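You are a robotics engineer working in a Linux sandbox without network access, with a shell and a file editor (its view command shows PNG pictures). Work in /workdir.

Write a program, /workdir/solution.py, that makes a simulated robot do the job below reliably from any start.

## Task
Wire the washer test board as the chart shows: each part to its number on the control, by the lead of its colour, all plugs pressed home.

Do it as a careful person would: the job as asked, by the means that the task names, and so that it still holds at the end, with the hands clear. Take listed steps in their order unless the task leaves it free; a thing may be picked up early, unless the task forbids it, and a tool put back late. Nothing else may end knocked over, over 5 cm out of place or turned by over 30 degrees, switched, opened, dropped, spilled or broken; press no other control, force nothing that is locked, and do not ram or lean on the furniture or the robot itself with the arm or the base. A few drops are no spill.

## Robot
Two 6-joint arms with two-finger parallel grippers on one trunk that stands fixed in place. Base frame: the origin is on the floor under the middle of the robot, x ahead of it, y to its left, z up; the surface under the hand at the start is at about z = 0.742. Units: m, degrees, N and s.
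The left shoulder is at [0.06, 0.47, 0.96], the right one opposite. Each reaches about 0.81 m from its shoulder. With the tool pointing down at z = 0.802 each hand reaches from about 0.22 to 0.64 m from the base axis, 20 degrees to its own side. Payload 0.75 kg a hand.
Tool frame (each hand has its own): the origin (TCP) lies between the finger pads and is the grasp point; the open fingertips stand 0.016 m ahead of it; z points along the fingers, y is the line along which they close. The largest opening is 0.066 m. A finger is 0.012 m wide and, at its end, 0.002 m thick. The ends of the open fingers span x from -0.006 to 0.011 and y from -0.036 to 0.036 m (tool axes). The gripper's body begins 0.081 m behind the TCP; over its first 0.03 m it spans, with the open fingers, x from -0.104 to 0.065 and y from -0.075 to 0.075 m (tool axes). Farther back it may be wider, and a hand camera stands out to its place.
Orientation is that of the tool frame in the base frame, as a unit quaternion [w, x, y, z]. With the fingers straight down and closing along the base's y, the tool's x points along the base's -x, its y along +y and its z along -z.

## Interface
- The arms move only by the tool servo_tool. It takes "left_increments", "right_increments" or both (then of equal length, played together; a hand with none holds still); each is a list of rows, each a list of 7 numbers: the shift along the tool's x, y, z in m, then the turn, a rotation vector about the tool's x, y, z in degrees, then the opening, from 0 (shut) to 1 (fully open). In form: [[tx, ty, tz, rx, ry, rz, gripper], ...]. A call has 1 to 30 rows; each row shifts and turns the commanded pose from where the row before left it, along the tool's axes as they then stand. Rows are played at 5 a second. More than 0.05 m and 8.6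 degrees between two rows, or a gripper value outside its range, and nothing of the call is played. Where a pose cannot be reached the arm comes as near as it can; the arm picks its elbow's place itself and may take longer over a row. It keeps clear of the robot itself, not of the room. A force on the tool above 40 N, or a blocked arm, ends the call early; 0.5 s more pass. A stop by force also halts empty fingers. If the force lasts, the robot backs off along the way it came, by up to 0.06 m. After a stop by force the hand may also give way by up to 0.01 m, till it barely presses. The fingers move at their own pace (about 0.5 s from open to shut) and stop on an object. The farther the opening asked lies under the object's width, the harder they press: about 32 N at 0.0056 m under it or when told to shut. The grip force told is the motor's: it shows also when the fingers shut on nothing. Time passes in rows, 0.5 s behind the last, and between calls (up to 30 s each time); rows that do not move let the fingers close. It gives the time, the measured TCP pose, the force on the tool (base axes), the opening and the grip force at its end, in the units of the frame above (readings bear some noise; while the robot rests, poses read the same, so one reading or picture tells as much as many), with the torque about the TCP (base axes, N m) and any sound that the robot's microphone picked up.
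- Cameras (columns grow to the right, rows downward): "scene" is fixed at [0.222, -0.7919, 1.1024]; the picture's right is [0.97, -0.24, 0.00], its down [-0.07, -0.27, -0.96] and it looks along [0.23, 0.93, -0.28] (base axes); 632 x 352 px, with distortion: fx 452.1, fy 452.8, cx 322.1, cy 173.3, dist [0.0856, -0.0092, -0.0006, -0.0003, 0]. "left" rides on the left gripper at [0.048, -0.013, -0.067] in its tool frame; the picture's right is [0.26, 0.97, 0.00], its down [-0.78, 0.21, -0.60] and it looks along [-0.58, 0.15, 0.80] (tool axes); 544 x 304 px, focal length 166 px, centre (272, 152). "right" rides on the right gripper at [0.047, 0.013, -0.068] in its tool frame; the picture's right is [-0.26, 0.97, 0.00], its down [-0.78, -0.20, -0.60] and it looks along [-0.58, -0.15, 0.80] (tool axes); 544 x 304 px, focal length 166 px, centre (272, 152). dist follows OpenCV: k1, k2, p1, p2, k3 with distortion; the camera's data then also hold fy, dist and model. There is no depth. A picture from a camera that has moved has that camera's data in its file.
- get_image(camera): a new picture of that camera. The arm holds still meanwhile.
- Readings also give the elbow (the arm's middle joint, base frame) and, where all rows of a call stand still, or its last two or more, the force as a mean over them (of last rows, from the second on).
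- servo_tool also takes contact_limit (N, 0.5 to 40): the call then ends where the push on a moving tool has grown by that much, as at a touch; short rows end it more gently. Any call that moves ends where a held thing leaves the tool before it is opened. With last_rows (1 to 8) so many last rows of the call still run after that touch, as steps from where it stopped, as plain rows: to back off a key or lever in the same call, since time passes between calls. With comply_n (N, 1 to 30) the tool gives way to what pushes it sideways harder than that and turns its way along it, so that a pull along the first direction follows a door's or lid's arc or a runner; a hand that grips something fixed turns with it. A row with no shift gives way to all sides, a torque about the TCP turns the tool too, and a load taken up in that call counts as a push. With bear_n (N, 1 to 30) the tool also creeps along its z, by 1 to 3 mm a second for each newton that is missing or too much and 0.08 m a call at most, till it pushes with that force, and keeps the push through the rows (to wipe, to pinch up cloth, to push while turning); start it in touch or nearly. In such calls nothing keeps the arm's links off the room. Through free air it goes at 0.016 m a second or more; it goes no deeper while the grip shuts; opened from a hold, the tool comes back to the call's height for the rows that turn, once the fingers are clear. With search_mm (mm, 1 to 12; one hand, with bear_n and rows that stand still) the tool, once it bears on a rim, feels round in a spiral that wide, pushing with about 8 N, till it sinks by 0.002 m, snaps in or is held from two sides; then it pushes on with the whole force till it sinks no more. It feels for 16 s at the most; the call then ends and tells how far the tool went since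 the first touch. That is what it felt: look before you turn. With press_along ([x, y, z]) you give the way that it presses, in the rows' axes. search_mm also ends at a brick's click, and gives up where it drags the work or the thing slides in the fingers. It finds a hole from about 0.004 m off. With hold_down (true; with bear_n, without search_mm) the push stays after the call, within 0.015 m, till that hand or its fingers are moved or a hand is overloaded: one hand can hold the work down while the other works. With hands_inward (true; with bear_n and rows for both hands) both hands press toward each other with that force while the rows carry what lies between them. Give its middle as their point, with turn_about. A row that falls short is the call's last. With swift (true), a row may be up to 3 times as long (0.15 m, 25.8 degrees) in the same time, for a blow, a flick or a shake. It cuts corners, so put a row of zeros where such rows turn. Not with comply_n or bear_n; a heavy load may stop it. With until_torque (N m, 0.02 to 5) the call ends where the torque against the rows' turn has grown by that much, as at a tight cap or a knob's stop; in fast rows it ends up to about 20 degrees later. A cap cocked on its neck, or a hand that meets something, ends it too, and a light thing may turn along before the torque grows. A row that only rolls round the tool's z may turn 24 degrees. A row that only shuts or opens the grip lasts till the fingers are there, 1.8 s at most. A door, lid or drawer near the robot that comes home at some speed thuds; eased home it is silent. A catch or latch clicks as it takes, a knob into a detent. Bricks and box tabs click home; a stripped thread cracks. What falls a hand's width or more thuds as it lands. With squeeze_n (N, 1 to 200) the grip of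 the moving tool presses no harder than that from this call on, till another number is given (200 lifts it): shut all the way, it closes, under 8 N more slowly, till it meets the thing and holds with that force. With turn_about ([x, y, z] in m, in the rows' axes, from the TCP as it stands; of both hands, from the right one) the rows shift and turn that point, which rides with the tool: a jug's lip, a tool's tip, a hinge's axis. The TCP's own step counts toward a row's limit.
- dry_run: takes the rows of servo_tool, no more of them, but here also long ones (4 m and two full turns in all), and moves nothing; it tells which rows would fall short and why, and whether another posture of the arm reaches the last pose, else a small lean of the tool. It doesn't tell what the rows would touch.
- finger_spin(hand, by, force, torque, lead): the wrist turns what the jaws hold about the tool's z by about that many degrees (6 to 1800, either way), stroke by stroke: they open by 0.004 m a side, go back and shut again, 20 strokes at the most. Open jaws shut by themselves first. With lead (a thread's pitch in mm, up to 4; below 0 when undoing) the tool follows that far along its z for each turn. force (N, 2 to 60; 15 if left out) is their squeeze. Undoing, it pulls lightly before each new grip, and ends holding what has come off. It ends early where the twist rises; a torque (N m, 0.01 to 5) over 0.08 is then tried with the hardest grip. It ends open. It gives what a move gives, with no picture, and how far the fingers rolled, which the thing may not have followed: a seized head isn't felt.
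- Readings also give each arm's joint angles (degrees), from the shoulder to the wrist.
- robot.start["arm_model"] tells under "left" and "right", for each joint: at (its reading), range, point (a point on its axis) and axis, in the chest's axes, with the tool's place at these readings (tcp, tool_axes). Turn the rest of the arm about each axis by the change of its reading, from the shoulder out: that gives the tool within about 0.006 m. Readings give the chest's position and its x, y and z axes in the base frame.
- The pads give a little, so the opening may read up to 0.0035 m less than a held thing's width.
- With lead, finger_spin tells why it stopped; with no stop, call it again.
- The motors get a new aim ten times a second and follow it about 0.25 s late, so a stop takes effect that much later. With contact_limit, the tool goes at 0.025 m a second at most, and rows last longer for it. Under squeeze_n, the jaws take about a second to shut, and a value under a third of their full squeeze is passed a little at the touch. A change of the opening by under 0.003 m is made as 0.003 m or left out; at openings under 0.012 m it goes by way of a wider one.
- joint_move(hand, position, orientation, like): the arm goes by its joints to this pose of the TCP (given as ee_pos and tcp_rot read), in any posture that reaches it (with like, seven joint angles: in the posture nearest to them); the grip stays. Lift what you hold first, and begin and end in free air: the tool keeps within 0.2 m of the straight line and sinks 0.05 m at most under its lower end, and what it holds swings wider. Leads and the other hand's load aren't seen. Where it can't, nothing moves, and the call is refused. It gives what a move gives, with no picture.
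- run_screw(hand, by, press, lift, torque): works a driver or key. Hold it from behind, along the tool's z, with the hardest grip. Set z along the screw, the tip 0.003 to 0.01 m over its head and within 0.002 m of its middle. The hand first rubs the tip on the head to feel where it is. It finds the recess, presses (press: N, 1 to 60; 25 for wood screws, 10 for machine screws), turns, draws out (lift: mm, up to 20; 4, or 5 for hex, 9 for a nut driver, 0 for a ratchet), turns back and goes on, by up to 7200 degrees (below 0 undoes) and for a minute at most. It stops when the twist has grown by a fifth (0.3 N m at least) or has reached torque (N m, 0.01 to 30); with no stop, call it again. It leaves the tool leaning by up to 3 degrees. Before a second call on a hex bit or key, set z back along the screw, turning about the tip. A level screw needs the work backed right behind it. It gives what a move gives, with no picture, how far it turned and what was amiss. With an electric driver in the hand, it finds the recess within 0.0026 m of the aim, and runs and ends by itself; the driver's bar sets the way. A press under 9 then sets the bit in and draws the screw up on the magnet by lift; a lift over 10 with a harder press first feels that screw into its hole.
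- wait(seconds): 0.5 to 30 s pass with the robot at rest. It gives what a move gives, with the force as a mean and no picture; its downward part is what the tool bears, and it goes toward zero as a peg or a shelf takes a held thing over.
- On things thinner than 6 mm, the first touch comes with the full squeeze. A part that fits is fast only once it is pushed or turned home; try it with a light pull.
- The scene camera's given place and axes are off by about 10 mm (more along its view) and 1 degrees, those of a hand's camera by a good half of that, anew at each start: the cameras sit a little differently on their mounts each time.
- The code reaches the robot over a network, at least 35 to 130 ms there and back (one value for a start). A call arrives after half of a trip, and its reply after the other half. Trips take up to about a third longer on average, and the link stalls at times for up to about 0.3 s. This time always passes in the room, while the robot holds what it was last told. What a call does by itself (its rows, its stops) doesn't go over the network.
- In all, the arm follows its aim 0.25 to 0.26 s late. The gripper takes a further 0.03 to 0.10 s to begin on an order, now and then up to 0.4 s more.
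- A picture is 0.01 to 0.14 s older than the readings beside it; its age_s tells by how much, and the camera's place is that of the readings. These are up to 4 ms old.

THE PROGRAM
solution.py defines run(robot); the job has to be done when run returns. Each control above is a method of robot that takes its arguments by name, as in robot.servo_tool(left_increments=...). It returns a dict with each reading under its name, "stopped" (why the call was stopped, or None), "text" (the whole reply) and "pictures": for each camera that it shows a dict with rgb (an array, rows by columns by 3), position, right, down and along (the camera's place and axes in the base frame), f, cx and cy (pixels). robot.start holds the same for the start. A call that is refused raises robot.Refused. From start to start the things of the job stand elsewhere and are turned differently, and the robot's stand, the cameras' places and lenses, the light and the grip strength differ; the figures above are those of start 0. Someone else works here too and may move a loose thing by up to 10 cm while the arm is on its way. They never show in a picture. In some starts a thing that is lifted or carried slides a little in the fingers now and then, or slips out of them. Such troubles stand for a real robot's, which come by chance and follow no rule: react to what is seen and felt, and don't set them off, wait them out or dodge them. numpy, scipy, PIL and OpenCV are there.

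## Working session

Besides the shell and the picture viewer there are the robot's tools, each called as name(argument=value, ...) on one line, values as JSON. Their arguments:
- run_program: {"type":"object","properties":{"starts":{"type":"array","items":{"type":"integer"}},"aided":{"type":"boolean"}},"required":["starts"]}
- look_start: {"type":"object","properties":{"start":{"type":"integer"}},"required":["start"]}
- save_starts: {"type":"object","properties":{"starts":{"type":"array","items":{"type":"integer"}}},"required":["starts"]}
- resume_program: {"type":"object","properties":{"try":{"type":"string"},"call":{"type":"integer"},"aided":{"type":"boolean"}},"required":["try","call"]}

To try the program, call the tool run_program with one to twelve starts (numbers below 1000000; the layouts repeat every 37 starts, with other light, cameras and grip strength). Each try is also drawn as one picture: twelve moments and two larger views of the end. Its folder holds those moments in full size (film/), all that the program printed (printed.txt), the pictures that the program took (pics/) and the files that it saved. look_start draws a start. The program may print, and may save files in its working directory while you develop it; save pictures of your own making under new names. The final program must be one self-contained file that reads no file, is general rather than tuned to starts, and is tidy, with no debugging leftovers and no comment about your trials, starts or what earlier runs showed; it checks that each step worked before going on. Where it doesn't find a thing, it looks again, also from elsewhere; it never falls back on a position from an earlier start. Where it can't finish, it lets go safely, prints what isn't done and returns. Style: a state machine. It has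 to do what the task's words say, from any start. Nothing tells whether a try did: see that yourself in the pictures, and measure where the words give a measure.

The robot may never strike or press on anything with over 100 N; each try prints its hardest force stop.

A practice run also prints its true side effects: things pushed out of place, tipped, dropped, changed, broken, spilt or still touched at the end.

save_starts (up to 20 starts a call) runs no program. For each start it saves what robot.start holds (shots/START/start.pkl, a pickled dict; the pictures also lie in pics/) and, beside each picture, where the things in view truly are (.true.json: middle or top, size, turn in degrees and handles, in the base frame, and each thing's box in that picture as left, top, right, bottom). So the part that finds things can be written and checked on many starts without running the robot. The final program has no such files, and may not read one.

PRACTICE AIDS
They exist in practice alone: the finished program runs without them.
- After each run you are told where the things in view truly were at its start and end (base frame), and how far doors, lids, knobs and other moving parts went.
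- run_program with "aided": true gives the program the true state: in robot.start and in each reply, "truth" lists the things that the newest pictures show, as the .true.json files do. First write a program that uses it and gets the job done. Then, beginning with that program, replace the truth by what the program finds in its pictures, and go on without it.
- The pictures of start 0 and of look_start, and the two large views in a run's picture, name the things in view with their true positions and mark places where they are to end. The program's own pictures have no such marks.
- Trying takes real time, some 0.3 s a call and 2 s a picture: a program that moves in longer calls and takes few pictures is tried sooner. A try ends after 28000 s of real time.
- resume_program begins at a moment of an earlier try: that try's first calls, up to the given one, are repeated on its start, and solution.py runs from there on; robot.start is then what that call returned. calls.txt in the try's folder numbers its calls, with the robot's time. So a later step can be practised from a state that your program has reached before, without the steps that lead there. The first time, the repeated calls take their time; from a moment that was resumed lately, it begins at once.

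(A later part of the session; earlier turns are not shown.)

```bash
cd /workdir && cat src/80_job.py
```

```text
# ---------------------------------------------------------------- the job

# The chart: the parts from left to right, each with its lead's colour and its number on the control.
CHART = (("coin drop", "yellow", 2), ("door lock", "red", 1), ("water valve", "blue", 4),
         ("level switch", "green", 5), ("drain pump", "black", 3))
SOCKETS = {colour: ((0, y), (CONTROL_X, CONTROL_YS[number - 1])) for y, (_, colour, number) in zip(PART_YS, CHART)}
ORDER = ("green", "yellow", "red", "black", "blue")
OPEN = 0.032
SLACK = 0.2


class Job:
    """The state machine: each state is a method that returns the next one."""

    def __init__(self, robot):
        self.rig, self.seated = Rig(), set()
        self.arms = Arms(robot, self.rig)
        self.plan = Planner(self.arms, self.seated)
        self.loose = {colour: [] for colour in SOCKETS}
        self.tries = {socket: 0 for pair in SOCKETS.values() for socket in pair}
        self.colour = self.socket = self.inserter = self.angle = None
        self.plug = self.anchor = self.holder = self.held = None

    # Helpers

    def on_board(self, x, y, z):
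        return carry(self.rig.board, np.array([[x, y, z]]) * MM)[0]

    def rest_pose(self, hand):
        return tool_pose([0.3, 0.38 * SIDE[hand], 1.02])

    def go(self, goals, pace=1.0):
        """Travel to poses, rising first and sinking last where they lie low."""
        routes = {}
        for hand, goal in goals.items():
            ends = (self.arms.pose(hand), goal)
            level = self.rig.board[2, 3] + min(0.13, 0.02 + 0.5 * apart(*ends)[0])
            routes[hand] = [self.plan.ease(hand, shift((level - end[2, 3]) * Z) @ end)
                            for end in ends if end[2, 3] < level - 0.02] + [goal]
        return self.arms.move(routes, pace)

    def rest(self, *hands):
        goals = {hand: self.rest_pose(hand) for hand in hands}
        goals = {hand: pose for hand, pose in goals.items() if apart(self.arms.pose(hand), pose)[0] > 0.05}
        if goals:
            self.go(goals)

    def look_from(self, hand, wish):
        self.go({hand: self.plan.ease(hand, wish)})
        return self.arms.look(hand)

    def scan(self, spot):
        """Two views down onto a spot, by the nearer hand."""
        hand = "left" if spot[1] > 0 else "right"
        self.rest(OTHER[hand])
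        self.arms.opening[hand] = FULL_GAP
        return [self.look_from(hand, tool_pose(spot + [step, 0, 0.16], -70 * SIDE[hand])) for step in (0.03, -0.06)]

    def loose_plugs(self, views, colour):
        """The poses of this colour's loose plugs that the views show, the clearest first."""
        guesses = plug_guesses(views, colour, self.rig.board, 5)
        found = [locate_plug(views_of(views, place(guess)) or views, colour, guess) for guess in guesses]
        taken, plugs = [place(self.plan.socket_pose(socket)) for socket in self.seated], []
        note("seen", colour, *[np.r_[place(inverse(self.rig.board) @ p) / MM, s * 100] for p, s in found])  #D
        for pose, sureness in sorted(found, key=lambda entry: -entry[1]):
            if sureness > 0.47 and all(norm(place(pose) - other) > 0.015 for other in taken):
                taken.append(place(pose))
                plugs.append(pose)
        return plugs[:2 - len(self.seated.intersection(SOCKETS[colour]))]

    def holding(self):
        return self.arms.gap(self.holder) > 2.5 * MM

    def measure_held(self, hands, doubt=2 * MM):
        """Look at the held plug with these hands' cameras and correct its pose in the grip."""
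        views = [self.arms.look(hand) for hand in hands]
        tool = self.arms.pose(self.holder)
        free = np.abs(self.held[1, :3]) < 0.5
        spread = np.r_[np.where(free, doubt, 0.3 * MM), np.where(free, 0.5 * DEG, doubt * 30)]
        pose, fit = fit_plug(views, tool @ self.held, spread, (10, 4, 3))
        note("held", *hands, fit.share, fit.met, mmdeg(inverse(tool @ self.held) @ pose), mmdeg(inverse(pose) @ tool @ shift(PAD)))  #D
        shot("held", views, pose)  #D
        if fit.share > 0.3:
            self.held = inverse(tool) @ pose
        return views

    def shut_on(self, hand, plug):
        """Shut a hand on a plug at this pose; False if it met nothing."""
        held = inverse(self.arms.pose(hand)) @ plug
        self.arms.grip(hand, 0)
        note("shut", hand, self.arms.gap(hand) / MM, mmdeg(inverse(held) @ shift(PAD)))  #D
        if not 2.5 * MM < self.arms.gap(hand) < 19 * MM:
            return False
        self.holder, self.held = hand, squared_up(held, 0 if abs(held[1, 1]) > 0.7 else 90)
        return True

    def let_go(self, hand, distance=0.05):
        self.arms.grip(hand, OPEN)
        self.arms.move({hand: backed(self.arms.pose(hand), distance)}, 0.6)

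    # States

    def survey(self):
        """Find where the cameras sit on the hands, then calibrate the arms on the board and note the leads."""
        arms, rig = self.arms, self.rig
        first = {hand: arms.look(hand) for hand in HANDS}
        arms.move({hand: self.rest_pose(hand) for hand in HANDS})
        views = []
        for hand in HANDS:
            side = SIDE[hand]
            pictures = [first[hand], arms.look(hand)]
            arms.move({hand: tool_pose([0.37, 0.05 * side, 1.03])})
            view = arms.look(hand)
            rig.mount[hand], share = fit_mount([*pictures, view], inverse(forward(hand, view.joints)) @ view.pose)
            view = arms.look(hand)
            rough, seen = find_board(view)
            rig.learn(view, rough)
            note("mount", hand, share, seen)  #D
            for x, y, z, yaw, tilt, roll in ((30, 100, 160, 30, -5, 0), (0, 60, 130, -15, 25, 0),
                                             (70, 80, 170, -70, 0, 0), (-20, 120, 250, -80, 70, 100),
                                             (60, 200, 250, -110, 60, 140), (130, 230, 150, -80, 5, 0),
                                             (30, 260, 140, -95, 0, 0), (-50, 230, 150, -60, 0, 0)):
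                wish = tool_pose(np.array([x, y * side, z]) * MM, yaw * side, tilt) @ turn(Z, -roll * side)
                views.append(self.look_from(hand, rig.board @ wish))
                ok = rig.learn(views[-1], doubt=4)
                note("survey", hand, ok is not None, arms.joints(hand))  #D
            self.rest(hand)
        for view in views:
            view.pose = rig.tool(view.hand, view.joints) @ rig.mount[view.hand]
        for colour in SOCKETS:
            self.loose[colour] = [place(plug) for plug in self.loose_plugs(views, colour)]
        return self.choose

    def choose(self):
        """Take up the next empty socket, of each lead the outer one first."""
        for colour in ORDER:
            for socket in sorted(SOCKETS[colour], key=lambda socket: 0.3 * socket[0] - abs(socket[1])):
                if socket not in self.seated and self.tries[socket] < 3:
                    self.tries[socket] += 1
                    self.colour, self.socket = colour, socket
                    self.inserter, self.angle = self.plan.insertion(socket)
                    note("=====", colour, socket, self.inserter, self.angle)  #D
                    return self.find
        return self.finish

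    def stations(self):
        return {self.inserter: Planner.REAR, OTHER[self.inserter]: Planner.FRONT}

    def find(self):
        """Look for the lead's loose plugs, first where they were last seen, and choose one."""
        spots = [self.on_board(x, y, TABLE_Z) for x, y in lattice((-30, 140), (-270, -70, 70, 270))]
        if self.loose[self.colour]:
            last = np.mean(self.loose[self.colour], 0)
            spots = sorted([last, *spots], key=lambda spot: norm(spot - last))
        for spot in spots:
            self.views = self.scan(spot)
            plugs = self.loose_plugs(self.views, self.colour)
            if plugs:
                break
        else:
            return self.choose
        plugs.sort(key=lambda plug: self.plan.pick(plug, self.stations())[0])
        self.plug, self.loose[self.colour] = plugs[0], [place(plug) for plug in plugs]
        goal = place(self.plan.socket_pose(self.socket))
        anchors = [self.on_board(*socket, 30) for socket in self.seated.intersection(SOCKETS[self.colour])]
        anchors += [other for other in self.loose[self.colour][1:] if norm(other - goal) < SLACK]
        self.anchor = anchors[0] if anchors else None
        return self.pick

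    def pick(self):
        """Close in on the plug, looking on the way, and take it up."""
        arms, plug = self.arms, self.plug
        cost, hand, pose = self.plan.pick(plug, self.stations())
        self.rest(OTHER[hand])
        arms.opening[hand] = 0.045
        for distance in (0.07, 0.025):
            if cost > UNREACHABLE:
                return self.choose
            if distance > 0.05:
                self.go({hand: backed(pose, distance)})
            else:
                arms.move({hand: backed(pose, distance)}, 0.6)
            self.views = [arms.look(hand), *self.views[:2]]
            plug, sureness = locate_plug(self.views, self.colour, plug, 3 * MM)
            shot("pick", self.views[:1], plug)  #D
            cost, hand, pose = self.plan.pick(plug, {hand: self.stations()[hand]})
            note("pick", hand, sureness, cost, place(inverse(self.rig.board) @ plug) / MM, plug[2, :3] / DEG, mmdeg(inverse(plug) @ pose)[3:])  #D
            if sureness < 0.4:
                return self.choose
            arms.opening[hand] = OPEN
        arms.move({hand: backed(pose, 0.012)}, 0.4)
        arms.move({hand: pose}, 0.3)
        arms.settle(hand, pose, pose[:3, 1])
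        if not self.shut_on(hand, plug):
            self.let_go(hand)
            return self.choose
        arms.move({hand: backed(pose, 0.06)}, 0.5)
        if not self.holding():
            return self.choose
        self.measure_held([hand])
        return self.regrip

    def regrip(self):
        """Pass the plug between the hands till the inserter has it by its rear, tip forward."""
        arms = self.arms
        lifted = np.array([0.4, 0.12 * SIDE[self.holder], self.rig.board[2, 3] + 0.48])
        anchor, reach = (lifted, 0.06) if self.anchor is None else (self.anchor, SLACK)
        cost, plug, turns = self.plan.handover(self.holder, self.held, self.inserter, self.angle, anchor, reach)
        if cost > UNREACHABLE:
            note("no handover")  #D
            return self.put_down
        note("meet", cost, place(inverse(self.rig.board) @ plug) / MM, plug[2, :3], norm(place(plug) - anchor), *[self.rig.joints(h, plug @ g) for h, g in [(self.holder, inverse(self.held))] + turns])  #D
        pose = plug @ inverse(self.held)
        rise = shift((pose[2, 3] - arms.pose(self.holder)[2, 3]) * 0.7 * Z) @ arms.pose(self.holder)
        arms.move({self.holder: [self.plan.ease(self.holder, rise, angle=30), pose]}, 0.8)
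        for hand, grip in turns:
            giver = self.holder
            arms.opening[hand] = OPEN
            plug = arms.pose(giver) @ self.held
            far = apart(arms.pose(hand), plug @ grip)[0] > 0.12
            arms.move({hand: [backed(plug @ grip, distance) for distance in (0.08, 0.03)[1 - far:]]})
            if not self.holding():
                return self.choose
            self.measure_held(HANDS)
            plug = arms.pose(giver) @ self.held
            arms.move({hand: plug @ grip}, 0.3)
            arms.settle(hand, plug @ grip, (plug @ grip)[:3, 1])
            if not self.shut_on(hand, arms.pose(giver) @ self.held):
                self.let_go(hand)
                return self.put_down
            self.held = self.held @ turn(Z, 0 if (arms.pose(hand) @ self.held)[:3, 0] @ plug[:3, 0] > 0 else 180)
            self.let_go(giver)
        self.held = squared_up(self.held, 0)
        self.measure_held(HANDS)
        arms.move({giver: [backed(arms.pose(giver), 0.05), self.rest_pose(giver)]})
        return self.carry if self.holding() else self.choose

    def free_spot(self):
        """A place on the table beside the socket, clear of the other leads' plugs."""
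        x, y = self.socket
        others = [plug for colour, plugs in self.loose.items() if colour != self.colour for plug in plugs]
        spots = [self.on_board(ahead, np.sign(y or 1) * 270, TABLE_Z) for ahead in range(0, 140, 20)]
        return max(spots, key=lambda spot: min([0.1] + [norm(spot - other) for other in others])
                   - 0.3 * norm(spot - self.on_board(30 + x / 2, y, 0)))

    def carry(self):
        """Bring the plug over its socket, laying a hanging end of the lead down beside the board."""
        hand = self.holder
        hover = self.plan.socket_pose(self.socket, 0.03) @ inverse(self.held)
        route = [shift(0.07 * Z) @ hover]
        if self.anchor is None:
            spot = self.free_spot()
            self.loose[self.colour] = [spot]
            self.arms.move({hand: [self.plan.ease(hand, shift(0.08 * Z) @ self.arms.pose(hand)),
                                   self.plan.ease(hand, put(hover, spot + 0.42 * Z), 0.02, 40)]}, 0.6)
            route = [put(hover, spot + 0.22 * Z)] + route
        else:
            self.loose[self.colour] = self.loose[self.colour][1:]
        self.arms.move({hand: [*(self.plan.ease(hand, pose, 0.02, 25) for pose in route), hover]}, 0.6)
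        return self.insert if self.holding() else self.choose

    def insert(self):
        """Line the tip up with the mouth and press it in till it snaps."""
        arms, hand = self.arms, self.holder
        for _ in range(3):
            view, = self.measure_held([hand], 1.5 * MM)
            board = self.rig.learn(view)
            note("board", None if board is None else mmdeg(inverse(self.rig.board) @ board))  #D
            for height in (0.012, 0.004):
                pose = self.plan.socket_pose(self.socket, height) @ inverse(self.held)
                arms.move({hand: pose}, 0.3)
            arms.settle(hand, pose, Z)
            shot("hover", [arms.look(hand)], arms.pose(hand) @ self.held)  #D
            note("hover", mmdeg(inverse(self.plan.socket_pose(self.socket)) @ arms.pose(hand) @ self.held), arms.joints(hand))  #D
            arms.play({hand: [arms.aim[hand]] * 3}, bear_n=25, search_mm=4, press_along=(-pose[2, :3]).tolist())
            snapped = arms.heard("snap")
            note("pressed", snapped, mmdeg(inverse(self.plan.socket_pose(self.socket)) @ arms.pose(hand) @ self.held), arms.force(hand))  #D
            shot("pressed", [arms.look(hand)], arms.pose(hand) @ self.held)  #D
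            if not arms.reply["stopped"]:
                arms.move({hand: shift(-2 * MM * Z) @ arms.pose(hand)}, contact_limit=0.5)
            if snapped:
                self.seated.add(self.socket)
                self.let_go(hand)
                return self.choose
            arms.move({hand: shift(0.025 * Z) @ pose}, 0.3)
            if not self.holding():
                return self.choose
        return self.put_down

    def put_down(self):
        """Lay the held plug on the table, to begin with it anew."""
        hand, spot = self.holder, self.free_spot()
        self.rest(OTHER[hand])
        self.go({hand: self.plan.ease(hand, tool_pose(spot + 0.045 * Z), 0.003, 30)}, 0.6)
        self.let_go(hand)
        self.loose[self.colour] = [spot]
        return self.choose

    def finish(self):
        self.rest(*HANDS)
        for part, colour, number in CHART:
            for socket, name in zip(SOCKETS[colour], (f"the {part}", f"control {number}")):
                if socket not in self.seated:
                    print(f"Not done: the {colour} lead is not plugged into {name}.")


def run(robot):
    job = Job(robot)
    state = job.survey
    state = resume(job, robot) or state  #D
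    while state:
        snap(job, state.__name__)  #D
        state = state()
```

```bash
cd /workdir && cat src/50_arms.py src/70_planner.py
```

```text
# ---------------------------------------------------------------- moving the arms

FULL_GAP = 0.066
DEAD_BAND = np.array([0.28, 0.65, 0.42, 0.15, 0.12, 0.25])


class Arms:
    """Moves the tools to true poses through servo_tool and keeps track of what each arm has been told."""

    def __init__(self, robot, rig):
        self.robot, self.rig, self.reply = robot, rig, robot.start
        self.aim = {hand: self.joints(hand) for hand in HANDS}
        self.slack = {hand: np.zeros(6) for hand in HANDS}
        self.opening = {hand: min(FULL_GAP, self.gap(hand)) for hand in HANDS}

    def joints(self, hand):
        joints = np.delete(np.array(self.reply[hand + "_joint angles"], float), 2)
        miss = self.reply[hand + "_ee_pos"] - place(forward(hand, joints))
        return joints + np.linalg.pinv(jacobian(hand, joints), 0.05) @ miss

    def pose(self, hand):
        return self.rig.tool(hand, self.joints(hand))

    def gap(self, hand):
        return self.reply[hand + "_finger_gap"]

    def force(self, hand):
        return np.array(self.reply[hand + "_contact_force"])

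    def heard(self, sound):
        return any(line.startswith("heard") and sound in line for line in self.reply["text"].splitlines())

    def look(self, hand):
        view = View(self.robot.get_image(camera=hand)["pictures"][hand], hand, self.joints(hand), self.gap(hand))
        view.index = len(SPY.log) - 1  #D
        if hand in self.rig.mount:
            view.mask_fingers(self.rig.mount[hand])
            view.pose = self.pose(hand) @ self.rig.mount[hand]
        return view

    def play(self, paths, **options):
        """One row for each entry of the hands' equally long joint paths; False if the call was stopped."""
        for first in range(0, len(next(iter(paths.values()))), 30):
            for hand, path in paths.items():
                part = np.array([self.aim[hand], *path[first:first + 30]])
                poses = forward(hand, part)
                steps = untwist(inverse(poses[:-1]) @ poses[1:]) / [1, 1, 1, DEG, DEG, DEG]
                opening = float(self.opening[hand] / FULL_GAP)
                options[hand + "_increments"] = [row + [opening] for row in steps.round(8).tolist()]
                for step in np.diff(part, axis=0):
                    self.slack[hand] = np.clip(self.slack[hand] + step, -DEAD_BAND, DEAD_BAND)
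                self.aim[hand] = part[-1]
            self.reply = self.robot.servo_tool(**options)
            if self.reply["stopped"] or "out of reach" in self.reply["text"]:
                note("STOP", self.reply["stopped"] or "out of reach")  #D
                for hand in paths:
                    self.aim[hand], self.slack[hand] = self.joints(hand), np.zeros(6)
                return False
        return True

    def follow(self, routes, pace=1.0, **options):
        """Take the hands together through their joint waypoints, easing in and out."""
        routes = {hand: np.array([self.aim[hand], *route]) for hand, route in routes.items()}
        count = 1
        while True:
            time = np.linspace(0, 1, count + 1)
            time -= np.sin(2 * np.pi * time) / 9
            paths = {hand: np.array([np.interp(time, np.linspace(0, 1, len(route)), angle) for angle in route.T]).T
                     for hand, route in routes.items()}
            poses = np.array([forward(hand, path) for hand, path in paths.items()])
            shifts, turns = apart(poses[:, :-1], poses[:, 1:])
            swings = np.abs(np.diff(list(paths.values()), axis=1))
            excess = max(shifts.max() / 0.045, turns.max() / 8.2, swings.max() / 10) / pace
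            if excess <= 1:
                return self.play({hand: path[1:] for hand, path in paths.items()}, **options)
            count = max(count + 1, int(count * excess))

    def move(self, goals, pace=1.0, **options):
        """Straight to each hand's pose, or through its list of poses, aiming past the joints' friction."""
        routes = {}
        for hand, poses in goals.items():
            now, route = self.joints(hand), [self.aim[hand]]
            lag = self.aim[hand] - self.slack[hand] - now
            for joints in self.rig.joints(hand, np.reshape(poses, (-1, 4, 4))):
                step, now = joints - now, joints
                lag = lag * np.exp(-(norm(step) / 40) ** 2)
                slack = np.where(np.abs(step) > 0.07, 0.9 * DEAD_BAND * np.sign(step), self.slack[hand] / 2)
                route.extend(straight(hand, route[-1], np.clip(joints + lag + slack, *JOINT_LIMITS)))
            routes[hand] = route[1:]
        return self.follow(routes, pace, **options)

    def settle(self, hand, pose, loose):
        """Correct the aim till the tool is at the pose; a miss along the loose direction counts less."""
        for attempt in range(10):
            now, before = self.pose(hand), self.joints(hand)
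            miss = place(now) - place(pose)
            if norm(miss - 0.6 * loose * (miss @ loose)) < (1 + 0.1 * attempt) * MM and apart(now, pose)[1] < 1.5:
                return True
            self.move({hand: pose}, 0.3)
            went = self.joints(hand) - before
            self.slack[hand] = np.where(np.abs(went) > 0.12, DEAD_BAND * np.sign(went), self.slack[hand])
        return False

    def grip(self, hand, gap, **options):
        self.opening[hand] = gap
        self.play({hand: [self.aim[hand]] * 2}, **options)


# ---------------------------------------------------------------- choosing grips and poses

PAD = np.array([3.5, 0, 11]) * MM
HAND_CORNERS = np.array([(x, y * side, z) for side in (1, -1) for x, y, z in (
    (27, 42, -48), (-25, 42, -50), (66, 32, -62), (32, 75, -81), (-32, 75, -81), (-104, 30, -81),
    (-104, 30, -111), (45, 45, -200), (-45, 45, -200), (5, 32, -15))]) * MM
# Boxes (mm): the table, the parts and the control in the board's frame, and the robot's own deck.
FIXTURES = np.array([[(-900, -900, -900), (900, 900, BOARD_Z)], [(-48, -168, -50), (13, 168, 3)],
                     [(103, -135, -50), (157, 135, 0)]]) * MM
DECK = np.array([[(-900, -900, 0), (160, 900, 830)]]) * MM


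def grip_pose(angle, along, across=0.0):
    """A tool in the plug's frame, its pads at a place (mm), the plug's tip turned by angle to its camera."""
    return shift(np.array([across, 0, along]) * MM) @ turn(Y, -angle) @ shift(-PAD)


def grip_angle(held):
    return np.arctan2(held[0, 2], held[2, 2]) / DEG


def squared_up(held, roll):
    """The pose of a plug in the tool's frame once the fingers have shut on it."""
    return shift(place(held) * [1, 0, 1]) @ turn(Y, grip_angle(held)) @ turn(Z, roll)


def backed(poses, distance):
    return poses @ shift(-distance * Z)


def box_distance(points, boxes):
    """The signed distance of points from the nearest box."""
    beyond = np.maximum(boxes[:, 0] - points[..., None, :], points[..., None, :] - boxes[:, 1])
    return (norm(np.maximum(beyond, 0)) + np.minimum(beyond.max(-1), 0)).min(-1)


class Planner:
    """Weighs tool poses by how easily an arm takes them and how clear the hand stays."""

    FRONT, REAR = 10, -3

    def __init__(self, arms, seated):
        self.arms, self.rig, self.seated = arms, arms.rig, seated

    def socket_pose(self, socket, height=0.0):
        """The pose of a plug with its tip this high over the socket's mouth."""
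        return self.rig.board @ shift(np.array([*socket, TIP[2]]) * MM + height * Z) @ turn(Y, 180)

    def effort(self, hand, poses, room=0.02):
        corners = carry(poses, HAND_CORNERS)
        local = carry(inverse(self.rig.board), corners)
        plugs = np.reshape([[(x - 7, y - 10, 0), (x + 7, y + 10, 36)] for x, y in self.seated], (-1, 2, 3)) * MM
        free = np.minimum(box_distance(local, np.vstack([FIXTURES, plugs])), box_distance(corners, DECK)).min(-1)
        chart = np.max([0.205 + 0.4 * local[..., 2] - 0.9 * local[..., 0], np.abs(local[..., 1]) - 0.27,
                        local[..., 2] - 0.225], 0).min(-1)
        crowding = 4 * np.maximum(0, 1 - free / room) ** 2 + 2 * np.maximum(0, 1 - chart / 0.03)
        return strain(self.rig.joints(hand, poses)) + crowding

    def travel(self, hand, poses):
        return norm(self.rig.joints(hand, poses) - self.arms.joints(hand)) / 150

    def ease(self, hand, wish, distance=0.03, angle=15):
        """A pose near the wished one that the arm takes easily."""
        spread = np.array([distance] * 3 + [angle * DEG] * 3)

        def score(values):
            return -self.effort(hand, wish @ twist(values), 0.04) - norm(values / spread) ** 2

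        return wish @ twist(climb(score, np.zeros((1, 6)), spread, rounds=10)[0][0])

    def insertion(self, socket):
        """The hand and the grip angle that suit a socket best."""
        angles = np.arange(25, 61, 2.5)
        poses = self.socket_pose(socket) @ grip_pose(angles, self.REAR)
        costs = np.array([self.effort(hand, poses) + ((angles - 30) / 18) ** 2 for hand in HANDS])
        hand, angle = np.unravel_index(costs.argmin(), costs.shape)
        return HANDS[hand], angles[angle]

    def pick(self, plug, stations):
        """The cost, hand and tool pose for taking up a lying plug, each hand at its station along it."""
        upright = max((plug @ turn(Z, roll) for roll in range(0, 360, 90)), key=lambda pose: pose[2, 0])
        angle, lean, flip = lattice(np.arange(60, 121, 7.5), np.arange(-30, 31, 5), (0, 180)).T
        options = []
        for hand, station in stations.items():
            pads = upright @ shift(np.array([2, 0, station]) * MM) @ turn(Z, lean) @ turn(Y, -angle)
            poses = shift(np.abs(lean)[:, None] * 0.12 * MM * Z) @ pads @ turn(Z, flip) @ shift(-PAD)
            costs = (self.effort(hand, poses) + strain(self.rig.joints(hand, backed(poses, 0.04))) / 4
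                     + (lean / 15) ** 2)
            if station == self.FRONT:
                costs += ((angle - 110) / 20) ** 2 + UNREACHABLE * (angle < 90)
            else:
                costs += ((angle - 80) / 30) ** 2 + flip / 150
            options.append((costs.min(), hand, poses[costs.argmin()]))
        return min(options, key=lambda option: option[0])

    def meeting(self, turns, anchor, reach):
        """The cost and plug pose at which the hands can best take it in these turns of (hand, grip)."""
        def score(values):
            poses, cost = twist(values), 0
            for hand, grip in turns:
                cost += self.effort(hand, poses @ grip, 0.11) + self.travel(hand, poses @ grip) / 2
                cost += strain(self.rig.joints(hand, backed(poses @ grip, 0.06))) / 2
            cost += (np.maximum(0, norm(place(poses) - anchor) - reach) / 0.025) ** 2
            cost += (np.maximum(0, 0.3 - poses[:, 0, 3]) / 0.03) ** 2 + 4 * np.maximum(0, 0.2 - poses[:, 2, 2]) ** 2
            return -cost

        turned = Rotation.random(1200, random_state=0).as_rotvec()
        centre = anchor + unit(np.array([0.38, 0, 1.2]) - anchor) * reach
        starts = np.c_[np.tile(centre, (len(turned), 1)), turned]
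        starts = starts[np.argsort(-score(starts))[:4]]
        found, scores = climb(score, starts, np.array([0.03] * 3 + [0.2] * 3), rounds=8, brood=40)
        return -scores[0], twist(found[0])

    def handover(self, holder, held, inserter, angle, anchor, reach):
        """Where to bring a held plug and the grips by which it gets ready for the inserter."""
        def facing(first, second):
            return first[:3, 2] @ second[:3, 2] < np.cos(108 * DEG)

        grip, helper = inverse(held), OTHER[inserter]
        rolls = turn(Z, np.arange(0, 360, 90))
        readies = rolls[::2] @ grip_pose(angle, self.REAR)
        if holder == helper:
            ways = [[(inserter, ready)] for ready in readies if facing(grip, ready)]
        else:
            ways = [[(helper, front), (inserter, ready)] for front in rolls @ grip_pose(135, self.FRONT)
                    for ready in readies if facing(grip, front) and facing(front, ready)]
        plans = [(*self.meeting([(holder, grip), *way], anchor, reach), way) for way in ways]
        return min(plans, key=lambda plan: plan[0], default=(np.inf, None, None))
```

```bash
cd /workdir && cat src/10_geometry.py src/15_kinematics.py src/20_edges.py
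```

```text
import cv2
import numpy as np
from scipy.optimize import least_squares
from scipy.spatial.transform import Rotation

MM = 0.001
DEG = np.pi / 180
X, Y, Z = np.eye(3)
HANDS = ("left", "right")
OTHER = {"left": "right", "right": "left"}


# ---------------------------------------------------------------- geometry

def twist(values):
    """The 4 x 4 pose(s) of a shift (m) and a rotation vector (rad)."""
    values = np.asarray(values, float)
    flat = values.reshape(-1, 6)
    poses = np.tile(np.eye(4), (len(flat), 1, 1))
    poses[:, :3, :3] = Rotation.from_rotvec(flat[:, 3:]).as_matrix()
    poses[:, :3, 3] = flat[:, :3]
    return poses.reshape(values.shape[:-1] + (4, 4))


def untwist(poses):
    flat = poses.reshape(-1, 4, 4)
    turns = Rotation.from_matrix(flat[:, :3, :3]).as_rotvec()
    return np.c_[flat[:, :3, 3], turns].reshape(poses.shape[:-2] + (6,))


def shift(vectors):
    poses = np.tile(np.eye(4), np.shape(vectors)[:-1] + (1, 1))
    poses[..., :3, 3] = vectors
    return poses


def turn(axis, degrees):
    """The pose(s) turned about a unit axis."""
    angle = np.asarray(degrees, float)[..., None, None] * DEG
    cross = np.zeros((4, 4))
    cross[[2, 0, 1], [1, 2, 0]] = axis
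    cross -= cross.T
    return np.eye(4) + np.sin(angle) * cross + (1 - np.cos(angle)) * (cross @ cross)


def inverse(poses):
    return np.linalg.inv(poses)


def carry(poses, points):
    """Points (n x 3) taken through one pose or through each of several."""
    return points @ np.swapaxes(poses[..., :3, :3], -1, -2) + poses[..., None, :3, 3]


def place(pose):
    return pose[..., :3, 3]


def put(pose, position):
    """The same orientation at another position."""
    return shift(position - place(pose)) @ pose


def norm(vectors):
    return np.linalg.norm(vectors, axis=-1)


def unit(vectors):
    return vectors / np.maximum(norm(vectors), 1e-12)[..., None]


def heading(vectors):
    return np.arctan2(vectors[..., 1], vectors[..., 0]) / DEG


def wrap(degrees, period=360):
    return (degrees + period / 2) % period - period / 2


def apart(first, second):
    """Distance (m) and angle (degrees) between two poses."""
    step = untwist(inverse(first) @ second)
    return norm(step[..., :3]), norm(step[..., 3:]) / DEG


def lattice(*axes):
    return np.stack(np.meshgrid(*axes, indexing="ij"), -1).reshape(-1, len(axes)).astype(float)


def ramp(values, low, high):
    return np.clip((values - low) / (high - low), 0, 1)


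# ---------------------------------------------------------------- arm kinematics

SIDE = {"left": 1, "right": -1}
SHOULDER = {"left": np.array([0.06, 0.47, 0.96]), "right": np.array([0.06, -0.47, 0.96])}
UPPER_ARM, FOREARM, HAND_LENGTH, ELBOW_CRANK = 0.30585, 0.3, 0.19973, 11.227
JOINT_LIMITS = np.array([[-60, -70, 16, -165, 12, -167], [120, 66, 160, 165, 120, 167]])
UNREACHABLE = 100


def tool_pose(position, yaw=0.0, tilt=0.0):
    """Fingers down, then raised by tilt toward the heading yaw, the camera below them."""
    return shift(position) @ turn(Z, yaw) @ turn(Y, 180 - tilt)


def links(hand, joints):
    """The frames of the six joints and of the tool, for rows of joint angles."""
    angles, sign = np.moveaxis(np.asarray(joints, float), -1, 0), -SIDE[hand]
    base = shift(SHOULDER[hand]) @ turn(Z, sign * angles[0])
    shoulder = base @ turn(Y, angles[1] + ELBOW_CRANK)
    elbow = shoulder @ shift(UPPER_ARM * Z) @ turn(Y, angles[2] - ELBOW_CRANK)
    forearm = elbow @ shift(FOREARM * Z) @ turn(Z, sign * angles[3])
    wrist = forearm @ turn(Y, angles[4])
    flange = wrist @ turn(Z, sign * angles[5])
    return base, shoulder, elbow, forearm, wrist, flange, flange @ shift(HAND_LENGTH * Z)


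def forward(hand, joints):
    return links(hand, joints)[-1]


def jacobian(hand, joints):
    """How the TCP shifts for a degree of each joint."""
    places = place(forward(hand, joints[..., None, :] + np.vstack([np.zeros(6), np.eye(6) * 0.01])))
    return np.swapaxes(places[..., 1:, :] - places[..., :1, :], -1, -2) / 0.01


def solve(hand, poses):
    """The joint angles for these tool poses; the elbow of a pose out of reach lies beyond its limit."""
    wrist = place(poses) - poses[..., :3, 2] * HAND_LENGTH - SHOULDER[hand]
    span, sign = np.clip(norm(wrist), 0.05, UPPER_ARM + FOREARM - 1e-6), -SIDE[hand]
    bend = np.arccos((span ** 2 - UPPER_ARM ** 2 - FOREARM ** 2) / (2 * UPPER_ARM * FOREARM)) / DEG
    lift = np.arccos((span ** 2 + UPPER_ARM ** 2 - FOREARM ** 2) / (2 * span * UPPER_ARM))
    lean = (np.arccos(unit(wrist)[..., 2]) - lift) / DEG
    rest = turn(Y, -lean - bend) @ turn(Z, -heading(wrist)) @ poses
    return np.stack([sign * heading(wrist), lean - ELBOW_CRANK, bend + ELBOW_CRANK - (norm(wrist) - span) / MM,
                     sign * heading(rest[..., :2, 2]), np.arccos(np.clip(rest[..., 2, 2], -1, 1)) / DEG,
                     sign * heading(rest[..., 2, :2] * [-1, 1])], -1)


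def strain(joints):
    """A cost that grows toward the joints' limits and is prohibitive beyond them."""
    margins = np.minimum(joints - JOINT_LIMITS[0], JOINT_LIMITS[1] - joints) / [8, 4, 12, 12, 10, 8]
    return np.where(margins > 0, 4 * np.exp(-np.abs(margins)), UNREACHABLE - 10 * margins).sum(-1)


def straight(hand, start, end):
    """Joint waypoints that keep the TCP on a straight line while the wrist turns evenly."""
    route = np.linspace(start, end, 17)
    line = np.linspace(*place(forward(hand, route[[0, -1]])), 17)
    inner = route[1:-1]
    for _ in range(8):
        misses = line[1:-1] - place(forward(hand, inner))
        steps = np.linalg.pinv(jacobian(hand, inner)[..., :3], 0.05) @ misses[..., None]
        inner[:, :3] = np.clip(inner[:, :3] + np.clip(steps[..., 0], -12, 12), *JOINT_LIMITS[:, :3])
    return route[1:]


# ---------------------------------------------------------------- fitting models to pictures

def sample(image, pixels):
    """The image at pixel positions (... x 2), interpolated; zero outside it."""
    grid = np.clip(pixels, -9, 9999).astype(np.float32).reshape(-1, pixels.shape[-2], 2)
    values = cv2.remap(image, grid, None, cv2.INTER_LINEAR)
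    return values.reshape(pixels.shape[:-1] + image.shape[2:])


class Outline:
    """Points along the edges of a rigid thing, and the boxes that can hide them."""

    def __init__(self):
        self.rows = np.zeros((0, 10))
        self.solids = np.zeros((0, 2, 3))

    def line(self, start, end, spacing, dark=(0, 0, 0), weight=1.0):
        """An edge (mm); dark points to its darker side, where that is known."""
        start, end = np.array(start, float), np.array(end, float)
        count = max(1, round(norm(end - start) / spacing))
        step = (end - start) / count
        rows = [np.r_[(start + (i + 0.5) * step) * MM, step * MM, np.array(dark) * MM, weight]
                for i in range(count)]
        self.rows = np.vstack([self.rows, rows])

    def patch(self, xs, ys, z, spacing, darkness=0, weight=1.0):
        """A level rectangle that is darker (1) or lighter (-1) than its ground."""
        for i, inward in ((0, darkness), (1, -darkness)):
            self.line((xs[i], ys[0], z), (xs[i], ys[1], z), spacing, inward * X, weight)
            self.line((xs[0], ys[i], z), (xs[1], ys[i], z), spacing, inward * Y, weight)

    def solid(self, xs, ys, zs):
        corners = np.array([xs, ys, zs], float).T + [[0.05], [-0.05]]
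        self.solids = np.vstack([self.solids, [corners * MM]])

    def box(self, xs, ys, zs, spacing, weight=1.0):
        for z in zs:
            self.patch(xs, ys, z, spacing, weight=weight)
        for x, y in lattice(xs, ys):
            self.line((x, y, zs[0]), (x, y, zs[1]), spacing, weight=weight)
        self.solid(xs, ys, zs)

    def hidden(self, points, eye):
        """Which points lie behind one of the solids, seen from the eye."""
        rays = (eye - points + 1e-9)[:, None, None]
        spans = (self.solids[None] - points[:, None, None]) / rays
        enter, leave = spans.min(2).max(-1), spans.max(2).min(-1)
        return ((enter < leave) & (leave > 0) & (enter < 1)).any(1)


def find_edges(view, pixels, normals, darker, reach, keep=4):
    """Offsets and strengths of the sharpest edges across each pixel."""
    steps = np.arange(-reach - 1, reach + 1.1, 0.5)
    track = pixels[:, None] + steps[:, None] * normals[:, None]
    aside = (normals[:, ::-1] * [1, -1])[:, None]
    profile = sum(sample(view.rgb, track + k * aside) for k in (-1, 0, 1)) / 3
    slope = profile[:, 2:] - profile[:, :-2]
    size = norm(slope)
    before, peak, after = size[:, :-2], size[:, 1:-1], size[:, 2:]
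    contrast = norm(slope[:, 1:-1] / (profile[:, 2:-2] + 25))
    strength = contrast ** 2 / (contrast ** 2 + 0.1 ** 2)
    strength *= (peak > before) & (peak >= after) & (sample(view.clear, track[:, 2:-2]) > 0.99)
    strength *= slope[:, 1:-1].sum(-1) * darker[:, None] <= 0
    offset = steps[2:-2] + 0.25 * (after - before) / np.maximum(2 * peak - before - after, 1e-6)
    best = np.argsort(-strength, 1)[:, :keep]
    return np.clip(np.take_along_axis(offset, best, 1), -99, 99), np.take_along_axis(strength, best, 1)


def edge_terms(view, outline, poses, reach):
    """Edge candidates for the visible outline at poses[0], and how it moves with the other poses."""
    points = outline.rows[:, :3]
    pixels = view.project(carry(poses[0], points))
    shown = (sample(view.clear, pixels) > 0.99) & ~outline.hidden(points, place(inverse(poses[0])))
    if not shown.any():
        return None
    rows, points, pixels = outline.rows[shown], points[shown], pixels[shown]
    along = view.project(carry(poses[0], points + rows[:, 3:6] * 0.1)) - pixels
    normals = unit(along[:, ::-1] * [1, -1])
    darkward = view.project(carry(poses[0], points + rows[:, 6:9] * 0.1)) - pixels
    darker = np.sign((darkward * normals).sum(1).round(6))
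    moves = ((view.project(carry(poses[1:], points)) - pixels) * normals).sum(-1).T
    weights = rows[:, 9] * np.minimum(1, 4 * norm(along))
    return (moves, weights, *find_edges(view, pixels, normals, darker, reach))


class Fit:
    """Parameters of a model, the share of its edges that were met, and what those tell."""

    def __init__(self, values, share=0.0, met=0.0, information=None):
        self.values, self.share, self.met, self.information = values, share, met, information


def fit_edges(views, outline, in_camera, spread, reaches, start=None, tries=40):
    """Lay an outline on the edges of the views.

    in_camera(view, values) gives the model's poses in the camera for rows of parameters, which are
    expected about zero with the covariance spread @ spread.T.
    """
    count = spread.shape[1]
    state = np.zeros(count) if start is None else np.linalg.lstsq(spread, start, rcond=None)[0]
    random = np.random.default_rng(0)
    for reach in reaches:
        nudged = (state + np.vstack([np.zeros(count), np.eye(count) * 0.01])) @ spread.T
        terms = [edge_terms(view, outline, in_camera(view, nudged), reach) for view in views]
        terms = [term for term in terms if term]
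        if not terms:
            return Fit(spread @ state)
        moves, weights, offsets, strengths = (np.concatenate(part) for part in zip(*terms))
        moves = moves / 0.01
        steps = random.normal(size=(tries, count)) * np.linspace(0, 1.5, tries)[:, None]
        steps /= np.maximum(1, np.abs(steps @ moves.T).mean(1) * 2 / reach)[:, None]
        for blur in np.r_[np.geomspace(max(1, reach / 4), 0.7, 8), 0.7, 0.7]:
            misses = offsets - (steps @ moves.T)[..., None]
            votes = strengths * np.exp(-0.5 * np.minimum((misses / blur) ** 2, 60))
            belief = votes * (0.5 * weights / blur ** 2 / (votes.sum(-1) + 0.2))[..., None]
            information = (moves.T * belief.sum(-1)[:, None]) @ moves
            pull = (belief * misses).sum(-1) @ moves - (state + steps)
            steps += np.linalg.solve(information + np.eye(count), pull[..., None])[..., 0]
        met = votes.max(-1) @ weights
        best = np.argmax(met - 0.5 * norm(state + steps) ** 2)
        state, tries = state + steps[best], max(4, tries // 4)
    scale = np.linalg.pinv(spread)
    return Fit(spread @ state, met[best] / weights.sum(), met[best], scale.T @ information[best] @ scale)


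def climb(score, starts, spread, rounds=6, brood=60):
    """Random hill climbing from each row of starts; gives the rows and scores, best first."""
    random = np.random.default_rng(0)
    rows = np.arange(len(starts))
    for size in np.geomspace(1, 0.25, rounds):
        steps = random.normal(size=(len(starts), brood, len(spread))) * spread * size
        steps[:, 0] = 0
        trials = starts[:, None] + steps
        scores = score(trials.reshape(-1, len(spread))).reshape(-1, brood)
        starts = trials[rows, scores.argmax(1)]
    order = np.argsort(-scores.max(1))
    return starts[order], scores.max(1)[order]
```

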